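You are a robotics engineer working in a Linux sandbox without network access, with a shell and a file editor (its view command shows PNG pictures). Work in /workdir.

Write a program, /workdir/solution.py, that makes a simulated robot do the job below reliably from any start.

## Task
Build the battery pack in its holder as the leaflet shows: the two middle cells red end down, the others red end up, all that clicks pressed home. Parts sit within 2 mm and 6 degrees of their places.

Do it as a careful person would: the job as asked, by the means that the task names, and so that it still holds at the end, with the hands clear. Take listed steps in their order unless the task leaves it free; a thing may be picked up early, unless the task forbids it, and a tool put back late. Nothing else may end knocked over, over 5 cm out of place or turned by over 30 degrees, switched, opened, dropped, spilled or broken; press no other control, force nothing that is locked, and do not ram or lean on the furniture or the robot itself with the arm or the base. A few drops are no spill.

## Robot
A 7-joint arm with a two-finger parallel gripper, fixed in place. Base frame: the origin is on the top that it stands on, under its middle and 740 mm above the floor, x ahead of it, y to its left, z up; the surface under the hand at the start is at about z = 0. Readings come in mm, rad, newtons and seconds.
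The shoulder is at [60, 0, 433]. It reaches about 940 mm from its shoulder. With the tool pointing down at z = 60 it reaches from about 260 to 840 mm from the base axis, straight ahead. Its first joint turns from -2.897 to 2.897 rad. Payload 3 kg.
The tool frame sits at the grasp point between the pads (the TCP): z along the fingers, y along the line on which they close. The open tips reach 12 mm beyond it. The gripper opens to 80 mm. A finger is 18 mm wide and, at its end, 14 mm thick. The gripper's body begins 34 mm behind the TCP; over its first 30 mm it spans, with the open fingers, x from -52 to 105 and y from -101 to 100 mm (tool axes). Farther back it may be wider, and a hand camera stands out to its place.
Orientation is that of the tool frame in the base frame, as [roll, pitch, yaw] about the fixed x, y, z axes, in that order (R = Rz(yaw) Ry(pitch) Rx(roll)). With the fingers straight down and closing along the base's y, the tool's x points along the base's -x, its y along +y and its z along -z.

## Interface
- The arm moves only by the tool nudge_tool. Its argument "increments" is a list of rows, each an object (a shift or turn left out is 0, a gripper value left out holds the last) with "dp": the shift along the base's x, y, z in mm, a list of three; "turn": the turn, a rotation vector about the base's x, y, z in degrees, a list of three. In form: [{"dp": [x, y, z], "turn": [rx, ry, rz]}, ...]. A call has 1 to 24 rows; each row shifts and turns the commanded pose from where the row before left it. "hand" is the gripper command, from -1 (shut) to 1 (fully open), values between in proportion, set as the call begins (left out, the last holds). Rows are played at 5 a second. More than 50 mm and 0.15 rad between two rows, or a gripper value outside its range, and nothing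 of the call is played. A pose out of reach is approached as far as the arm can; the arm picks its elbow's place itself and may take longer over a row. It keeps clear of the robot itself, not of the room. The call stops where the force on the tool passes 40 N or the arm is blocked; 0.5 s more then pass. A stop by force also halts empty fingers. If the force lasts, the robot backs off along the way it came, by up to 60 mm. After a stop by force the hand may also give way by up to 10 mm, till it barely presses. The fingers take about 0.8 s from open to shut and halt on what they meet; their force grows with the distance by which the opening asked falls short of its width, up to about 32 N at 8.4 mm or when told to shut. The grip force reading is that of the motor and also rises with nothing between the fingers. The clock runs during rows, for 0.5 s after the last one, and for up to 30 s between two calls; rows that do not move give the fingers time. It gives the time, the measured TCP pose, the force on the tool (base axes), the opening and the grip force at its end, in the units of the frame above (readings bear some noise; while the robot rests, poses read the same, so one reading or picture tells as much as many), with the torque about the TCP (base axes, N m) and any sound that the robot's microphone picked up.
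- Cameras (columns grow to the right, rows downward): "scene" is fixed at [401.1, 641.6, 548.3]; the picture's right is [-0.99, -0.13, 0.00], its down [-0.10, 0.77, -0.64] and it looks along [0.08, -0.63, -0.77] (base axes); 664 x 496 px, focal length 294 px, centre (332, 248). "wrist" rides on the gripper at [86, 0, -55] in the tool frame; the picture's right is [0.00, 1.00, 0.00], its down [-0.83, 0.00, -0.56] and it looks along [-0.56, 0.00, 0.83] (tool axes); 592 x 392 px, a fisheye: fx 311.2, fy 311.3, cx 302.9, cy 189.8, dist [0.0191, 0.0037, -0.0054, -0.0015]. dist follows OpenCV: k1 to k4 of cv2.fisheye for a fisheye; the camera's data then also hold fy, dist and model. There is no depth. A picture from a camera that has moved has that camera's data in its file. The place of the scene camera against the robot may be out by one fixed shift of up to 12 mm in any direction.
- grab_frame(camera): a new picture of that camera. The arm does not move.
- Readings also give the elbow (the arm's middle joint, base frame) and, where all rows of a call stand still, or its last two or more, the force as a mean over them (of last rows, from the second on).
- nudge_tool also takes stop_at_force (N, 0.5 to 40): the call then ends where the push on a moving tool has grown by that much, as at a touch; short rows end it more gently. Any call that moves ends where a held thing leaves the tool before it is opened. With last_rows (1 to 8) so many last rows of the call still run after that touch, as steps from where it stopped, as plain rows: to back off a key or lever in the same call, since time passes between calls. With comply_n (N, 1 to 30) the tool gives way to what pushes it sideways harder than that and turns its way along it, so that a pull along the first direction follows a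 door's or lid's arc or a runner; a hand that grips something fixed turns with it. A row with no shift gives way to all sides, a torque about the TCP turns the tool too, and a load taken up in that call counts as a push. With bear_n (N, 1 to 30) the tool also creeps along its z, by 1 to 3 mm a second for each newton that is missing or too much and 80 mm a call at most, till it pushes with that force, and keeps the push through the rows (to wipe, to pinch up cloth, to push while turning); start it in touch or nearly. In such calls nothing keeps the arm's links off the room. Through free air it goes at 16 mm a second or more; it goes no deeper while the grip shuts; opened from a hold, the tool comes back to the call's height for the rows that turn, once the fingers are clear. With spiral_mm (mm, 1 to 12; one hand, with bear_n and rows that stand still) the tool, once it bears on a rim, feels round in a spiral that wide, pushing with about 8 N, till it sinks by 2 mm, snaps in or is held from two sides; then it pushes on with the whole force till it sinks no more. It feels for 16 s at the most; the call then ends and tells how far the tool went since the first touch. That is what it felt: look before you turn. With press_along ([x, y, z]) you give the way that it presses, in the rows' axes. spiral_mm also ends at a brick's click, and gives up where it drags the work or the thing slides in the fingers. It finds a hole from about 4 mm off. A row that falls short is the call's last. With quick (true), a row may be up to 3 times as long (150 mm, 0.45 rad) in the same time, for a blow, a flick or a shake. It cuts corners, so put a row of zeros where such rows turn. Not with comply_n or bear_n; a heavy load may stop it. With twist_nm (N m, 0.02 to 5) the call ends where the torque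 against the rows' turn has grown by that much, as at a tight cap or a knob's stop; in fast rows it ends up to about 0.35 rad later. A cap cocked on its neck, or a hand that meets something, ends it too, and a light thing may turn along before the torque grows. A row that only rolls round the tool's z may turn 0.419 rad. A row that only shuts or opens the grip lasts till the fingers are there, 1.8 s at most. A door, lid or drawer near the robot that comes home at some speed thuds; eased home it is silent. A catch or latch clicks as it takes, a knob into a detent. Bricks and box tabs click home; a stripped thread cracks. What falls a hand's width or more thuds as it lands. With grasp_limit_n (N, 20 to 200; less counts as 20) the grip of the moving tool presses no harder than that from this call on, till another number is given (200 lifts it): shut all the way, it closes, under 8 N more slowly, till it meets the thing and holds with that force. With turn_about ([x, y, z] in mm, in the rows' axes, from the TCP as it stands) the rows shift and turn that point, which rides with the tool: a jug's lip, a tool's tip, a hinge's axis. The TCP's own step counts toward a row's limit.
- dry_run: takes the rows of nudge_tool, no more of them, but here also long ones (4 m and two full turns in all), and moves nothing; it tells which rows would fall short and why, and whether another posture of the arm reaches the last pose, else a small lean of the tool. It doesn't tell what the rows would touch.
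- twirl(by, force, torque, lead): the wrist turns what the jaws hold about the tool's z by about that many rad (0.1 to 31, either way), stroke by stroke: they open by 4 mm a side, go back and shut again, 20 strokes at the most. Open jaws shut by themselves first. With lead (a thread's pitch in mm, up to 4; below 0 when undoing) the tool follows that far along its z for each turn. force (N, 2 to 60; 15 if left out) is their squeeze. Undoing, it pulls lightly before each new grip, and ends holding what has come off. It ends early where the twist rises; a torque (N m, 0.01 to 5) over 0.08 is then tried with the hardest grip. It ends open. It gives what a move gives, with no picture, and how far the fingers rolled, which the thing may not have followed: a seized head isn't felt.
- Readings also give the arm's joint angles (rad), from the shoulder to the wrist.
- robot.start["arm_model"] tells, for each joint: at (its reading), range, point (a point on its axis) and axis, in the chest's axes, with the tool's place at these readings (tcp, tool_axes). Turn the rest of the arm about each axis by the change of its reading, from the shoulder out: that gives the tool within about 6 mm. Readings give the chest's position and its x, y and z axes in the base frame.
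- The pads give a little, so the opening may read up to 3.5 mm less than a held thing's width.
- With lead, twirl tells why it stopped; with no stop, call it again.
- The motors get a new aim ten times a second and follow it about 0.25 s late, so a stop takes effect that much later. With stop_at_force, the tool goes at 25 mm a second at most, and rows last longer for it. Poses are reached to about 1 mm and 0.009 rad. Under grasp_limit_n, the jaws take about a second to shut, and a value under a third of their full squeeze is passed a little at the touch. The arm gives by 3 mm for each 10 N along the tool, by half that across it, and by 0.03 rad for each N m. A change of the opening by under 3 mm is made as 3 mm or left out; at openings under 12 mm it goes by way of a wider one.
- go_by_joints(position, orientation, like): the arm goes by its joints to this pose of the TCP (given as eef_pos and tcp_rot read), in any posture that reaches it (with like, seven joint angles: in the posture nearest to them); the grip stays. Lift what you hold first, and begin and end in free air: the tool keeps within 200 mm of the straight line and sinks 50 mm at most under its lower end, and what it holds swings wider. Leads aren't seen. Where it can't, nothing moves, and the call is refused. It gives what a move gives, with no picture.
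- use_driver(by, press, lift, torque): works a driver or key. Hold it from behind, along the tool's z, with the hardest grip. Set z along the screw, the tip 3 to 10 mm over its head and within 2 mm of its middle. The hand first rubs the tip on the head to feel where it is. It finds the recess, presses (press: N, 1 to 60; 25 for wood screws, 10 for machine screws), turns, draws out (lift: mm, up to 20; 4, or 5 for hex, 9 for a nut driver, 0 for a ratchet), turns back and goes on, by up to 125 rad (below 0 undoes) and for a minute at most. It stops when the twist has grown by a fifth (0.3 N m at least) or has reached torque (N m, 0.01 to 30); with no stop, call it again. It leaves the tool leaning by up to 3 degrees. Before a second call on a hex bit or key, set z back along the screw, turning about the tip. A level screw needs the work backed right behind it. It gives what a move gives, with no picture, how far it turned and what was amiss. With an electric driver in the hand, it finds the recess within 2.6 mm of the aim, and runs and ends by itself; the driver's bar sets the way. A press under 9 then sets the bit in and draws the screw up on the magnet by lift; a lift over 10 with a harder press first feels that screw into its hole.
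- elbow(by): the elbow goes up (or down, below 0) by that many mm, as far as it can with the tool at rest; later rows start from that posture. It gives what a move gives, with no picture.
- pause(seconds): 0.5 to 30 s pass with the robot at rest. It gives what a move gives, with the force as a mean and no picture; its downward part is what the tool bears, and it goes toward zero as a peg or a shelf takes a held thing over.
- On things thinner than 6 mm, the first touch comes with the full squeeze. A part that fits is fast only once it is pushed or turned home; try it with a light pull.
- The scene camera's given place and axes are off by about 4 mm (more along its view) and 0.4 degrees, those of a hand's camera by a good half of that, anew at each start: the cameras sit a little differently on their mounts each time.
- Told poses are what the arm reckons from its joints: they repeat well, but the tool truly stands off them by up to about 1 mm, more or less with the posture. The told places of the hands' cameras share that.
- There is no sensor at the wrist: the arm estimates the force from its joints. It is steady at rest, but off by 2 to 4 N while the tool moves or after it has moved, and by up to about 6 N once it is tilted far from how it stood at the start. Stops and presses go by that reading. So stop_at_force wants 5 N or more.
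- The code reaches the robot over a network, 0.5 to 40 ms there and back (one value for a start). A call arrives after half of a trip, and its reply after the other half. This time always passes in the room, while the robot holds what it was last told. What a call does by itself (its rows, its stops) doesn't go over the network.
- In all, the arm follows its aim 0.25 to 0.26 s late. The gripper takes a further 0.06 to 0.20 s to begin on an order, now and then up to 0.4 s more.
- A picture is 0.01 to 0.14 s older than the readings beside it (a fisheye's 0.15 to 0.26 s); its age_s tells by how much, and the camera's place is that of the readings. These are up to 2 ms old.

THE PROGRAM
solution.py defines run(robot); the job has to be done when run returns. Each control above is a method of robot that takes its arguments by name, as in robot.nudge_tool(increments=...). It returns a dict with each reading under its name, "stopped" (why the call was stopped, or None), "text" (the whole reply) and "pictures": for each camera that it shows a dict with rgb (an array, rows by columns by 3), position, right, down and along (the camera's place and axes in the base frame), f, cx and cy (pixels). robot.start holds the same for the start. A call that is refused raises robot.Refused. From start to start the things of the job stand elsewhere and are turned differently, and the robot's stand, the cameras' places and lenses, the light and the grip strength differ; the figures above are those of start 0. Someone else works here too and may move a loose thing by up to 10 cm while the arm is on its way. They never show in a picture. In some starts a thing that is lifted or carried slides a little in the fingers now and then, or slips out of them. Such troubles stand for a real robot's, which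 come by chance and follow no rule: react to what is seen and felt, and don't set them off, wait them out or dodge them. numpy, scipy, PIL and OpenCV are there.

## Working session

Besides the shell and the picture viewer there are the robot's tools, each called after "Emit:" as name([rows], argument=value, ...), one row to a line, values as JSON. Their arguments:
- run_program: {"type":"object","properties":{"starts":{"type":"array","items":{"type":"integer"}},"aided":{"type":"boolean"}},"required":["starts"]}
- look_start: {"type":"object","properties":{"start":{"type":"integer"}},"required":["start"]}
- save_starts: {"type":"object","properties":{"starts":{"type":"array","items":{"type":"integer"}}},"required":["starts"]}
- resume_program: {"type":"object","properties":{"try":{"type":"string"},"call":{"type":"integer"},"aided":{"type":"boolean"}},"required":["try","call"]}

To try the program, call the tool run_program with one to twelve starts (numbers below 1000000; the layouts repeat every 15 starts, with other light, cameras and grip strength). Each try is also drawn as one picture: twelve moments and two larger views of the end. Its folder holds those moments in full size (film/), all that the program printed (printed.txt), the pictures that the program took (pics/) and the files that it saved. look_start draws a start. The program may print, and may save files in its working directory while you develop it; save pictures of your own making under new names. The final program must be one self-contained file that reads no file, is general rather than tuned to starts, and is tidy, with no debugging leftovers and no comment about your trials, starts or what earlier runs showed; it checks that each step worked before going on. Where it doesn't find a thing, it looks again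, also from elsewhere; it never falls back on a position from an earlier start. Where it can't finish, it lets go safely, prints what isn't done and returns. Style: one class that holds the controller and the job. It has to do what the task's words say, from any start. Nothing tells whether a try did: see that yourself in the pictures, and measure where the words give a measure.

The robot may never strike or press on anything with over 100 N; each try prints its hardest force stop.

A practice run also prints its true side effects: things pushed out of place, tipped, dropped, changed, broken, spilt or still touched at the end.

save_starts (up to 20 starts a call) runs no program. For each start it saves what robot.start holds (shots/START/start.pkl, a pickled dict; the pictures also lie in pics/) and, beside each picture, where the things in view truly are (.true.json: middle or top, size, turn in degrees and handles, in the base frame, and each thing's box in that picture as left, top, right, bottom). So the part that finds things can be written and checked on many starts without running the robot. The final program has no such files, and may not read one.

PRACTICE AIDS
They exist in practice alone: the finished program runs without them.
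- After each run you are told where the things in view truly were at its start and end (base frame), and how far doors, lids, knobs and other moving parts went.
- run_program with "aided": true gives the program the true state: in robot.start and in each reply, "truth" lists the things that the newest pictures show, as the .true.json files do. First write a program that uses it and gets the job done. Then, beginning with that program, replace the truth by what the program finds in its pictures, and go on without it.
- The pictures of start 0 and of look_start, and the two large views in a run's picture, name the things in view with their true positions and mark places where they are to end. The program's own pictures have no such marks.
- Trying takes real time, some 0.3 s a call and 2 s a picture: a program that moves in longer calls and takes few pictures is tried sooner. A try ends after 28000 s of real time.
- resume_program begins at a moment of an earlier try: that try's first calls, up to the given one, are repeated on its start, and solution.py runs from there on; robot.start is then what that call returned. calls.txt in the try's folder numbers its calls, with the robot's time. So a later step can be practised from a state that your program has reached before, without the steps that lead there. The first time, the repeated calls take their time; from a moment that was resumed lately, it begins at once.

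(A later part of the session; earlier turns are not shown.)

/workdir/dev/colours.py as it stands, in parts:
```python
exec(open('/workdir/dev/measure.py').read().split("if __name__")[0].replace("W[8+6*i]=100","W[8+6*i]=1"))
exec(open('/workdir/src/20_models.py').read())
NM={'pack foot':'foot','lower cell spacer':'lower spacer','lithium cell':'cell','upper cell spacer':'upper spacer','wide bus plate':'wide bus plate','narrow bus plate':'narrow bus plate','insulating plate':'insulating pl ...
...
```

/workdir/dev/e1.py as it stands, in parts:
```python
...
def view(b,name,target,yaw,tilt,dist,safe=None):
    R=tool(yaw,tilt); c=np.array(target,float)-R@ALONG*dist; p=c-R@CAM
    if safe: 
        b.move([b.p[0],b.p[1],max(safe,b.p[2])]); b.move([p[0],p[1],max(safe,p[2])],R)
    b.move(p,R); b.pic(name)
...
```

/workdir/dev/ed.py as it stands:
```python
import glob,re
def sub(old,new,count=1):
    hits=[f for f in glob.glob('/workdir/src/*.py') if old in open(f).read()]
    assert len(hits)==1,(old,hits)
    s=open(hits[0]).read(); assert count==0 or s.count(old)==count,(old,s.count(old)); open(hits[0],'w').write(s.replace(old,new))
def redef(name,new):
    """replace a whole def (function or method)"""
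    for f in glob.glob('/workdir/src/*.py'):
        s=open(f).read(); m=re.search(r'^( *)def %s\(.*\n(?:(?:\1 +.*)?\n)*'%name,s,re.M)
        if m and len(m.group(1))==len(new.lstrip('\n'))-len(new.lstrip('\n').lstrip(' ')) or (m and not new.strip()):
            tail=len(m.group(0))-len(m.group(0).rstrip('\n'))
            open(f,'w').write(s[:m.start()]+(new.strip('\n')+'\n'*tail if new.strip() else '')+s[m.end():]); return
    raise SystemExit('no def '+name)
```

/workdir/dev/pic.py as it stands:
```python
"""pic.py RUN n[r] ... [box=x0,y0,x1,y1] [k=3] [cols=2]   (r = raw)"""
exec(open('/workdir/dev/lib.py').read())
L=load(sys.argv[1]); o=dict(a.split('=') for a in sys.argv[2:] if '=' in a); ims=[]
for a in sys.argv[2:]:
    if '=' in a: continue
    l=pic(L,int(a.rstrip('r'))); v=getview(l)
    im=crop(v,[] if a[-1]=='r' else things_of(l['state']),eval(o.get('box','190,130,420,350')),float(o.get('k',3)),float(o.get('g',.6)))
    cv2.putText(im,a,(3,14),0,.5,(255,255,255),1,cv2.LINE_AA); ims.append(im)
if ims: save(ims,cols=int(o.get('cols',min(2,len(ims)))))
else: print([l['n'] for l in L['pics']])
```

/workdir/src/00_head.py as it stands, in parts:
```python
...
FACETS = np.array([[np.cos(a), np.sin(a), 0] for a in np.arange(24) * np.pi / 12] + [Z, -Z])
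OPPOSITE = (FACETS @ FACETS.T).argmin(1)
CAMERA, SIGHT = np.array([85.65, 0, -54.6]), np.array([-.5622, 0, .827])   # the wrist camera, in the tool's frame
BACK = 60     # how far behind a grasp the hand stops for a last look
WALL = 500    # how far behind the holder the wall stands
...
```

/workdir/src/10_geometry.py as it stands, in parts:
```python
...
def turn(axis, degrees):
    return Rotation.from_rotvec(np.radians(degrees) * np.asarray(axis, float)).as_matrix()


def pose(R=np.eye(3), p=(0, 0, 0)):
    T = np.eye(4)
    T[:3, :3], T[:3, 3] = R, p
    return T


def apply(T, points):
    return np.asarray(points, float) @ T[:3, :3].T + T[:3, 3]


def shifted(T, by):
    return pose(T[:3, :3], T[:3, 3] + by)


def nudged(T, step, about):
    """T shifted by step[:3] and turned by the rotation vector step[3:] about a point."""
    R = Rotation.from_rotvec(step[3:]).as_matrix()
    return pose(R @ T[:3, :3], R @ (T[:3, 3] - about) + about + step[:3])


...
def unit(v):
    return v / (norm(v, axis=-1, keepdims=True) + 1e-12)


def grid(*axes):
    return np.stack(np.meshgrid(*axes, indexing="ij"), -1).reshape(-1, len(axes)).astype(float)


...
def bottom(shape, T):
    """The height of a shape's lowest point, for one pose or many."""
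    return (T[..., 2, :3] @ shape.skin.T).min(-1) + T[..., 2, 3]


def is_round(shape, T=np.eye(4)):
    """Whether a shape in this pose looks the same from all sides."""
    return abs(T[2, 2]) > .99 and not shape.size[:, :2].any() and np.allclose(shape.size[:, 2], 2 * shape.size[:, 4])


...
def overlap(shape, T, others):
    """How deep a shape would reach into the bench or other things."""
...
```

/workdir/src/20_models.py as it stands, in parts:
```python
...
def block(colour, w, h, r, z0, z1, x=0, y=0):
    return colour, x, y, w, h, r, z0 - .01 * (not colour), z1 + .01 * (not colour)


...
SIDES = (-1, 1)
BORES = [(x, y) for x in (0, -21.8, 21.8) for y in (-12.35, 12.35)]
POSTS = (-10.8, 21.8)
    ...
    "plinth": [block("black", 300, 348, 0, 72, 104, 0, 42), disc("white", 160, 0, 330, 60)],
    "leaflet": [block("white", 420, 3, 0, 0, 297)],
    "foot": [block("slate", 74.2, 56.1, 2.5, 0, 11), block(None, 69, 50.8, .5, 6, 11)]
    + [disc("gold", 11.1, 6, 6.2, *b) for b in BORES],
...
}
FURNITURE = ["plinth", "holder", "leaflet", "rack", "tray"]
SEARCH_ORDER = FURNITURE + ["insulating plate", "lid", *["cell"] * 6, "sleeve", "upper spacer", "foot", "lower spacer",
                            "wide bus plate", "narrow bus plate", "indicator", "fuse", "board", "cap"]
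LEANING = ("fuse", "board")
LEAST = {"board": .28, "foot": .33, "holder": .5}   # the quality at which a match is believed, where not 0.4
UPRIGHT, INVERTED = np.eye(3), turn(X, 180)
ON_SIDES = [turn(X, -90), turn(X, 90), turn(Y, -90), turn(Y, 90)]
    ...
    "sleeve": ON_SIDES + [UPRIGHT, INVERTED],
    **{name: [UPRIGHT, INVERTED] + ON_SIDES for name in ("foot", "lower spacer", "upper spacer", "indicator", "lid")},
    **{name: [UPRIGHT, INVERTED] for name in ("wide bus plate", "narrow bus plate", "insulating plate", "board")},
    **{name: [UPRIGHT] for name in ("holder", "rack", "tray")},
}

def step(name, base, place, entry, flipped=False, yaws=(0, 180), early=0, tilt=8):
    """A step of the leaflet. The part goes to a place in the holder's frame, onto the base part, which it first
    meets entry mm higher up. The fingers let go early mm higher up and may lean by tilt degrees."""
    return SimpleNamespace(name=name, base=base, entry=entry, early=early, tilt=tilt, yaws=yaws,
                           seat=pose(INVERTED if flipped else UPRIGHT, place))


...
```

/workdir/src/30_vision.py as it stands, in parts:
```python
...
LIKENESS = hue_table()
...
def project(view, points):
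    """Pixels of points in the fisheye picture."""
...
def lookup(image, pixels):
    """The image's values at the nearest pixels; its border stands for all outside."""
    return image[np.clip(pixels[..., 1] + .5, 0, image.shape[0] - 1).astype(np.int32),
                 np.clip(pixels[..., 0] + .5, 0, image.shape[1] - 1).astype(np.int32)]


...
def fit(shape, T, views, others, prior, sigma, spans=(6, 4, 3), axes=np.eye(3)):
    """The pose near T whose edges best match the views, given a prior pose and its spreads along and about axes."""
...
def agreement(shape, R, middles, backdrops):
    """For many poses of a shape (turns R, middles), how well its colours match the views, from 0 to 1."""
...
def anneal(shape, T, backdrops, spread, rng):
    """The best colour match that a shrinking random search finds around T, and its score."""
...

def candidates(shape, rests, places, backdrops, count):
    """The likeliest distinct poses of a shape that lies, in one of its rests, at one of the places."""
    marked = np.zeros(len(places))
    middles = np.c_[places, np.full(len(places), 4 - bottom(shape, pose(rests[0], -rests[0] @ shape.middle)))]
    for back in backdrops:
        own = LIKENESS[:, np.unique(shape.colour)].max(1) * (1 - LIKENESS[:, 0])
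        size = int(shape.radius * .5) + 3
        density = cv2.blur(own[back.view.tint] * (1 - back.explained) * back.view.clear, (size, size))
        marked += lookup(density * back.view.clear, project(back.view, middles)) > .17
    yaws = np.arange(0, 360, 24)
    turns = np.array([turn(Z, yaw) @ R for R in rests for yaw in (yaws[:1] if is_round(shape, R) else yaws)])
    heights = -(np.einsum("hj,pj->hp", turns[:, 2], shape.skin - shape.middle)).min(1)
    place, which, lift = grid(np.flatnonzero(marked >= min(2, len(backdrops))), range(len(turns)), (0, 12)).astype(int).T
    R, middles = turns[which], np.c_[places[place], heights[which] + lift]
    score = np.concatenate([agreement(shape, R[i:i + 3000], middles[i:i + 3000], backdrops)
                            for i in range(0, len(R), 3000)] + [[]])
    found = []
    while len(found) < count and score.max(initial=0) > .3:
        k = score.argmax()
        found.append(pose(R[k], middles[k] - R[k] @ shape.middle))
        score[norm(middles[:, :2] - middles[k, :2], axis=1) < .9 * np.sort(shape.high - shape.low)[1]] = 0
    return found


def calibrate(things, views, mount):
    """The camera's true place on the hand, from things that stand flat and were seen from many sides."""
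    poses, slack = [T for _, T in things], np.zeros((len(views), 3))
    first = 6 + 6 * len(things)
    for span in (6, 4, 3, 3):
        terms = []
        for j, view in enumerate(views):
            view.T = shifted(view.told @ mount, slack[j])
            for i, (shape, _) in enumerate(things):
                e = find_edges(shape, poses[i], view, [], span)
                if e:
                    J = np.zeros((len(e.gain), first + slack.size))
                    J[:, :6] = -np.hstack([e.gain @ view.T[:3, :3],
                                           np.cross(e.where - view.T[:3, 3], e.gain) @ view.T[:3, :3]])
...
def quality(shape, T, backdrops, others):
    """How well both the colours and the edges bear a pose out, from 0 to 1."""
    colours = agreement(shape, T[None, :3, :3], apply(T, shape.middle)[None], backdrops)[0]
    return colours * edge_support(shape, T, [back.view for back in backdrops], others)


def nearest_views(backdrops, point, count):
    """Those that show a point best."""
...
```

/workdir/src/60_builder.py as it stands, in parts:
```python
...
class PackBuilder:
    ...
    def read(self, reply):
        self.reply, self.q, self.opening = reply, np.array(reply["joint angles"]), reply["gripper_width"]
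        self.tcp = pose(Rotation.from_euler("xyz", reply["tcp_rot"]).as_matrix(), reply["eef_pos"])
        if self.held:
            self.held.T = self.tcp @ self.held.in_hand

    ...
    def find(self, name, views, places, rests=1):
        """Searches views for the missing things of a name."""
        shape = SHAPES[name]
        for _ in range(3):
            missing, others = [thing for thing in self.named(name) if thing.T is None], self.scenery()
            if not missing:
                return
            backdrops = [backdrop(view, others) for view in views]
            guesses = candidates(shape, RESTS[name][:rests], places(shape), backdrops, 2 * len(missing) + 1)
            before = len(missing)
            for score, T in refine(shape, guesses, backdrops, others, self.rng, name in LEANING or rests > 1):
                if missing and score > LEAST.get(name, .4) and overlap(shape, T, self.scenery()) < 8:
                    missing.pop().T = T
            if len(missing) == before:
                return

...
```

View /tmp/a.png

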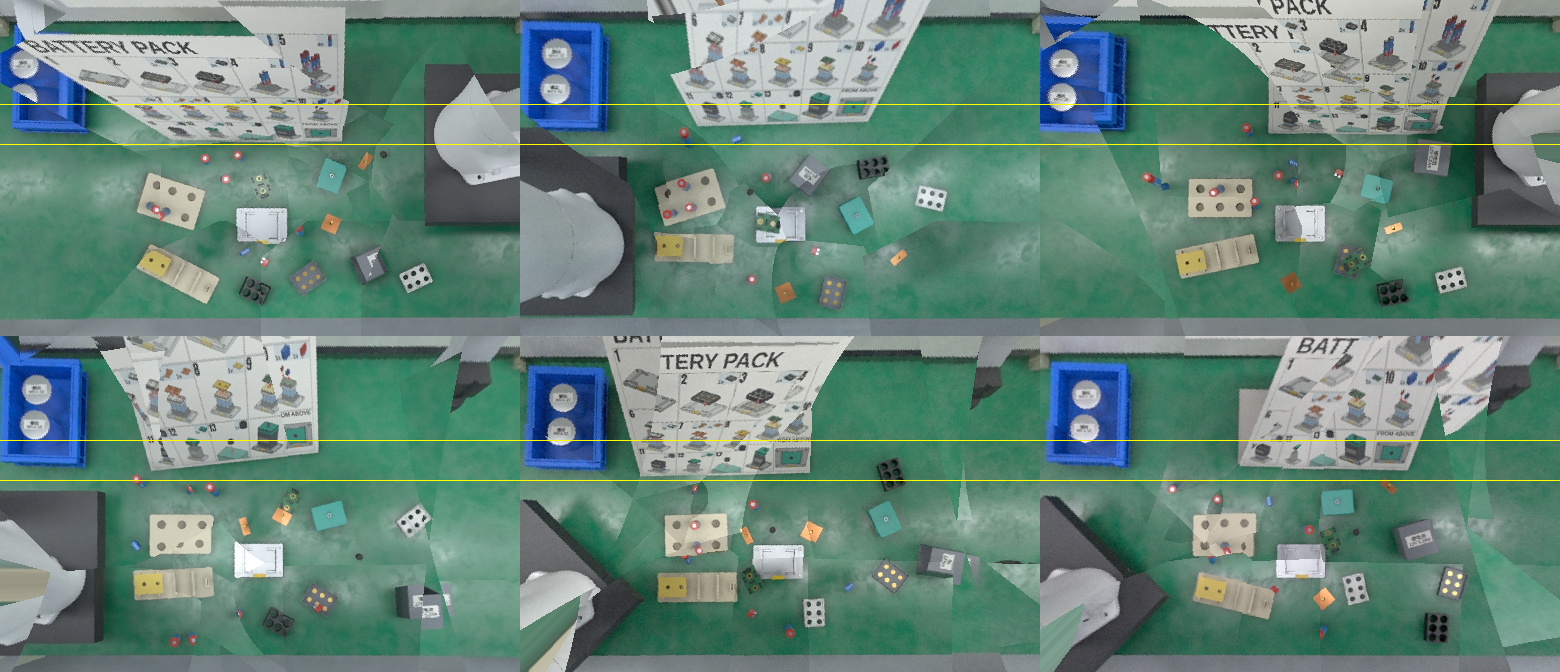

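```bash
cd /workdir && python dev/pic.py 018 1075r 1080r 1099r 1110r 1054r 1067r box=170,90,440,350 k=1.9 cols=3
```

```text
(no output)
```

View /tmp/a.png

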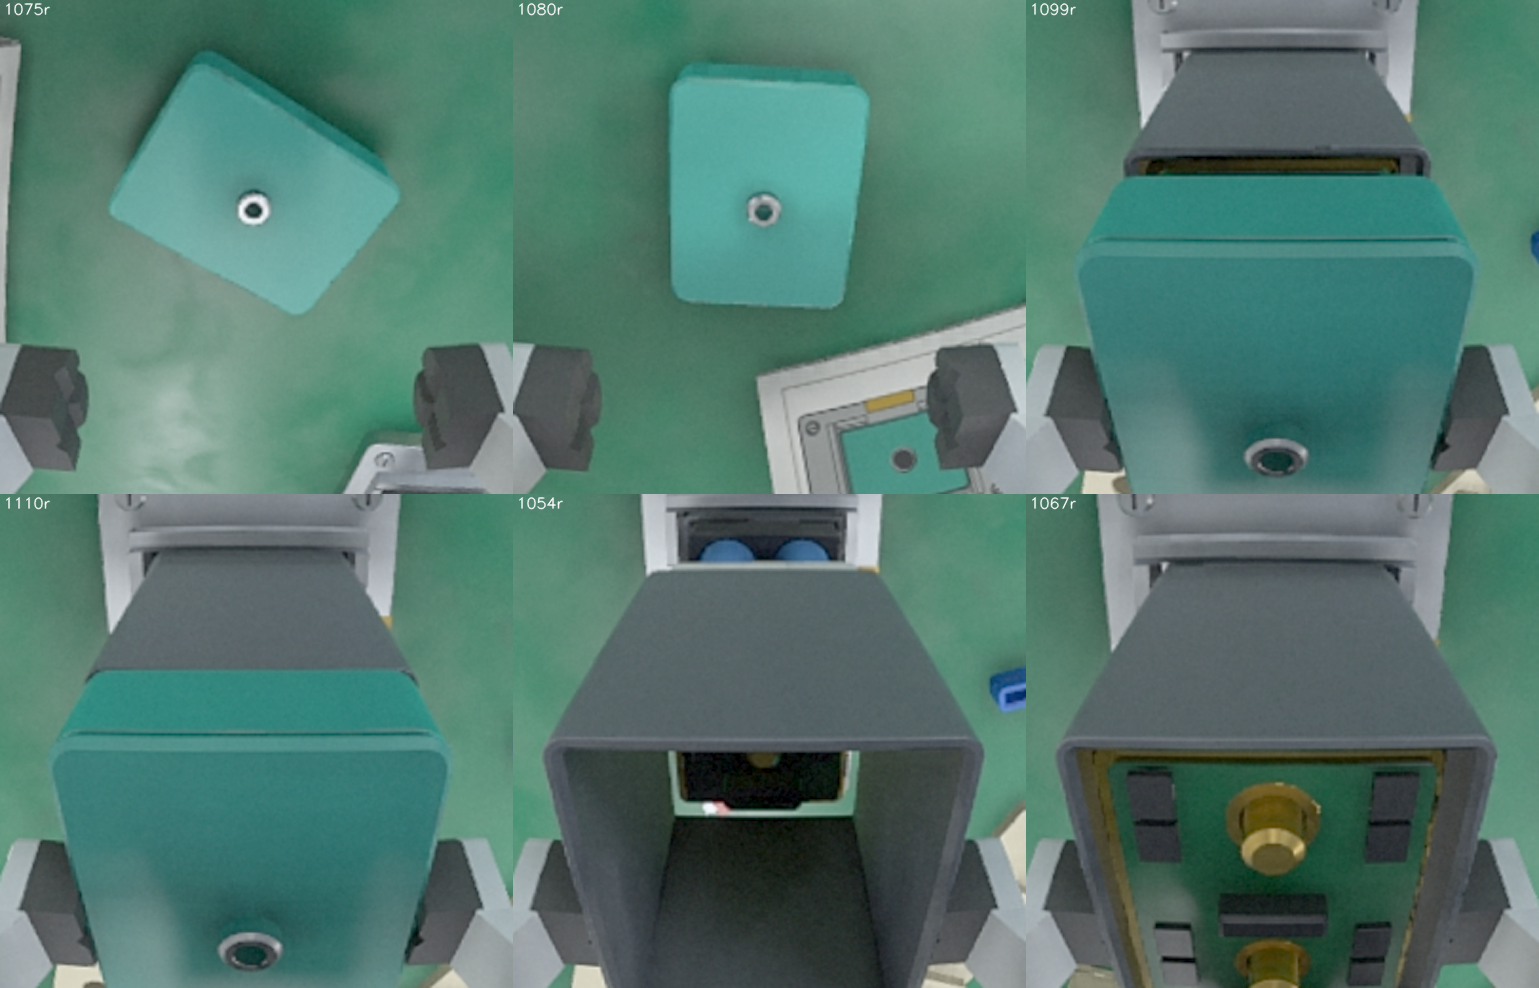

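```bash
cd /workdir
python - <<'E'
exec(open('/workdir/dev/ed.py').read())
# ---- models
sub('''    "leaflet": [block("white", 420, 3, 0, 0, 297)],
''','''    "leaflet": [block("white", 420, 3, 0, 0, 297), block("white", 420, 100, 0, 60, 220, y=50)],
    "bin": [block("blue", 210, 250, 0, 0, 100, -550, 370)],
''')
sub('FURNITURE = ["plinth", "holder", "leaflet", "rack", "tray"]','FURNITURE = ["plinth", "holder", "leaflet", "bin", "rack", "tray"]')
s=open('src/20_models.py').read()
a=s.index('def step('); b=s.index('@cache')
s=s[:a]+'''def step(name, base, place, entry, flipped=False, yaws=(0, 180), early=0, tilt=8, snaps=False):
    """A step of the leaflet. The part goes to a place in the holder's frame, onto the base part, which it first
    meets entry mm higher up. The fingers let go early mm higher up and may lean by tilt degrees."""
    return SimpleNamespace(name=name, base=base, entry=entry, early=early, tilt=tilt, yaws=yaws, snaps=snaps,
                           seat=pose(INVERTED if flipped else UPRIGHT, place))


ANY_YAW = range(0, 360, 30)
STEPS = [
    step("foot", "holder", (0, 0, 10), 7),
    step("lower spacer", "foot", (0, 0, 16), 5),
    *[step("cell", "lower spacer", (x, y, 16 if x else 81), 20, not x, ANY_YAW, 13, 0) for x, y in BORES],
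    step("upper spacer", "cell", (0, 0, 71.6), 9, yaws=[0]),
    step("wide bus plate", "upper spacer", (POSTS[0], 0, 83), 3),
    step("narrow bus plate", "upper spacer", (POSTS[1], 0, 83), 3),
    step("insulating plate", "upper spacer", (0, 0, 86), 13, yaws=[0], early=3),
    step("board", "insulating plate", (0, 0, 89), 10, yaws=[0]),
    step("fuse", "board", (-24.4, 0, 92.3), 6.3, tilt=53, snaps=True),
    step("indicator", "board", (5.6, 0, 90.6), 5.4, snaps=True),
    step("sleeve", "upper spacer", (0, 0, 21), 68, yaws=[0]),
    step("lid", "sleeve", (0, 0, 90), 4),
    step("cap", "lid", (0, 0, 115), 5.5, yaws=ANY_YAW, snaps=True),
]


'''+s[b:]
s=s.replace('''    **{name: [UPRIGHT, INVERTED] + ON_SIDES for name in ("foot", "lower spacer", "upper spacer", "indicator", "lid")},
    **{name: [UPRIGHT, INVERTED] for name in ("wide bus plate", "narrow bus plate", "insulating plate", "board")},
    **{name: [UPRIGHT] for name in ("holder", "rack", "tray")},''','''    "lower spacer": [UPRIGHT] + ON_SIDES[::2],
    **{name: [UPRIGHT, INVERTED] + ON_SIDES for name in ("foot", "upper spacer", "indicator", "lid")},
    **{name: [UPRIGHT, INVERTED] for name in ("wide bus plate", "narrow bus plate", "board")},
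    **{name: [UPRIGHT] for name in ("insulating plate", "holder", "rack", "tray")},''')
s=s.replace('LEANING = ("fuse", "board")\n','LEANING = ("fuse", "board")\nSOFT = ("cap",)\n')
open('src/20_models.py','w').write(s)
sub("OPPOSITE = (FACETS @ FACETS.T).argmin(1)\n",'OPPOSITE = (FACETS @ FACETS.T).argmin(1)\nQUARTERS = Rotation.create_group("O").as_matrix()   # the 24 turns of a cube\n')
# ---- geometry
sub('''def is_round(''','''def level(shape, T):
    """A pose turned about the shape's middle till its most upright axis is plumb."""
    up = np.argmax(abs(T[2, :3]))
    lean = np.cross(T[:3, up] * np.sign(T[2, up]), Z)
    return nudged(T, np.r_[0, 0, 0, unit(lean) * np.arcsin(norm(lean))], apply(T, shape.middle))


def variants(shape, T, rests):
    """The poses, turned from T by quarters, in which the shape lies at the same place in one of the rests."""
    found, middle, flat = {}, apply(T, shape.middle), level(shape, T)
    for Q in QUARTERS:
        R = T[:3, :3] @ Q
        if any(flat[2, :3] @ Q @ rest[2] > .7 for rest in rests):
            P = pose(R, middle - R @ shape.middle)
            found[tuple(np.rint(Q[:, 2] if is_round(shape) else Q.ravel()))] = shifted(P, Z * (bottom(shape, T) - bottom(shape, P)))
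    return list(found.values())


def is_round(''')
# ---- vision
redef('candidates','''
def candidates(shape, rests, places, backdrops, count):
    """The likeliest distinct poses of a shape that lies, in one of its rests, at or just over one of the places."""
    marked = np.zeros(len(places))
    middles = places + Z * (4 - bottom(shape, pose(rests[0], -rests[0] @ shape.middle)))
    for back in backdrops:
        own = LIKENESS[:, np.unique(shape.colour)].max(1) * (1 - LIKENESS[:, 0])
        size = int(shape.radius * .5) + 3
        density = cv2.blur(own[back.view.tint] * (1 - back.explained) * back.view.clear, (size, size))
        marked += lookup(density * back.view.clear, project(back.view, middles)) > .17
    yaws = np.arange(0, 360, 24)
    turns = np.array([turn(Z, yaw) @ R for R in rests for yaw in (yaws[:1] if is_round(shape, R) else yaws)])
    heights = -(np.einsum("hj,pj->hp", turns[:, 2], shape.skin - shape.middle)).min(1)
    place, which, lift = grid(np.flatnonzero(marked >= min(2, len(backdrops))), range(len(turns)), (0, 12)).astype(int).T
    R, middles = turns[which], places[place] + np.outer(heights[which] + lift, Z)
    score = np.concatenate([agreement(shape, R[i:i + 3000], middles[i:i + 3000], backdrops)
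                            for i in range(0, len(R), 3000)] + [[]])
    found = []
    while len(found) < count and score.max(initial=0) > .3:
        k = score.argmax()
        found.append(pose(R[k], middles[k] - R[k] @ shape.middle))
        score[norm(middles - middles[k], axis=1) < max(.9 * np.sort(shape.high - shape.low)[1], 14)] = 0
    return found


def find_leaflet(holder, views):
    """The pose behind the holder in which the leaflet's lower edges best part it from the green of the bench."""
    poses = np.array([holder @ pose(turn(Z, yaw) @ turn(X, -29), (x, y, 2))
                      for x, y, yaw in grid(range(-200, 201, 8), range(170, 321, 6), range(-14, 15, 2))])
    score = 0
    for side in SIDES:
        points = np.vstack([grid([-210 - 8 * side, 210 + 8 * side], [0], range(10, 130, 12)),
                            grid(range(-190, 191, 20), [0], [-8 * side])])
        points = (points @ poses[:, :3, :3].transpose(0, 2, 1) + poses[:, None, :3, 3]).astype("f")
        score += side * sum(lookup(LIKENESS[view.tint, 0] * view.clear, project(view, points)).mean(1) for view in views)
    return poses[score.argmax()]
''')
redef('refine','''
def refine(shape, guesses, backdrops, others, rng, rests=None, leaning=False):
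    """Fits a shape around rough poses, each also turned by quarters: (quality, pose), the best first."""
    rough, results, reach = [], [], 2 + shape.radius / 10
    for T in guesses:
        near, flat = nearest_views(backdrops, apply(T, shape.middle), 3), level(shape, T)
        for start, tilt in [(flat, 0), (T, 12)][:1 + leaning]:
            for P in variants(shape, start, [flat] + (rests or [])):
                spread = [reach, reach, 4, tilt, tilt, 0 if is_round(shape, P) else 12]
                rough.append((*anneal(shape, P, near, spread, rng), near, tilt))
    rough.sort(key=lambda r: -r[1])
    for T, score, near, tilt in rough[:20 if rests else 12]:
        if score > .75 * rough[0][1]:
            T = fit(shape, T, [back.view for back in near], others, T, [5, 5, 5, tilt + .1, tilt + .1, 10], (5, 3))
            doubt = .003 * tilt + .06 * max(overlap(shape, T, others) - 4, 0)
            results.append((quality(shape, T, near, others) - doubt, T))
    return sorted(results, key=lambda result: -result[0])
''')
sub("if any(flat[2, :3] @ Q @ rest[2] > .7 for rest in rests):","if any(flat[2, :3] @ Q @ rest[2, :3] > .7 for rest in rests):")
E
sed -n '/# ---.*looking/,/# ---.*planning/p' src/60_builder.py | head -5; grep -n "def \|# ----" src/60_builder.py
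```

```text
    # ------------------------------------------------------------ looking

    def look(self):
        self.call("pause", seconds=.5)
        picture = self.robot.grab_frame(camera="wrist")["pictures"]["wrist"]
3:# ---------------------------------------------------------------- the controller and the job
8:    def __init__(self, robot):
18:    def named(self, name):
21:    def known(self, *without):
24:    def scenery(self, *without):
27:    # ------------------------------------------------------------ moving
29:    def read(self, reply):
35:    def call(self, control, **arguments):
44:    def slide(self, T, speed=150, **options):
54:    def grip(self, opening, **options):
57:    def hand(self):
60:    def obstacles(self, around, *without, reach=330):
65:    def reach(self, poses, seed=None):
70:    def arm_clear(self, q):
82:    def room(self, poses, most, floor=0):
89:    def travel(self, T):
103:    def swing(self, q):
115:    # ------------------------------------------------------------ looking
117:    def look(self):
122:    def look_at(self, point, distance, heading=None, tilt=-10, unlike=None):
143:    def find(self, name, views, places, rests=1):
159:    def bench_places(self, shape, around=None, within=2000):
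168:    def find_holder(self):
191:    def survey(self, distance=400, rests=1):
198:    def search(self, thing):
213:    def locate(self, thing):
228:    def levelled(self, thing, T, views):
239:    # ------------------------------------------------------------ planning
241:    def hand_room(self, poses, widths, gaps, points):
249:    def usable(self, thing, G, widths, merit, ignore=(), judge=None):
273:    def plan_insertion(self, thing, task):
283:        def judge(rows):
298:    def plan_shift(self, thing, upward=None, keep_off=None):
325:    def free_place(self, thing, tool, G, width, keep_off, again):
347:    # ------------------------------------------------------------ handling
349:    def pick(self, thing, plan):
373:    def back_off(self, by=40):
376:    def let_go(self, gap=5):
381:    def check_hold(self, view):
389:    def put_down(self, place):
399:    def line_up(self, task, seat):
408:    def insert(self, task, yaw):
433:    # ------------------------------------------------------------ the job
435:    def shift(self, thing, upward=None, keep_off=None):
442:    def uncover(self):
452:    def do(self, task):
463:    def recover(self):
468:    def persist(self, action, *arguments):
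477:    def build(self, first=0, last=99):
486:def run(robot):
```

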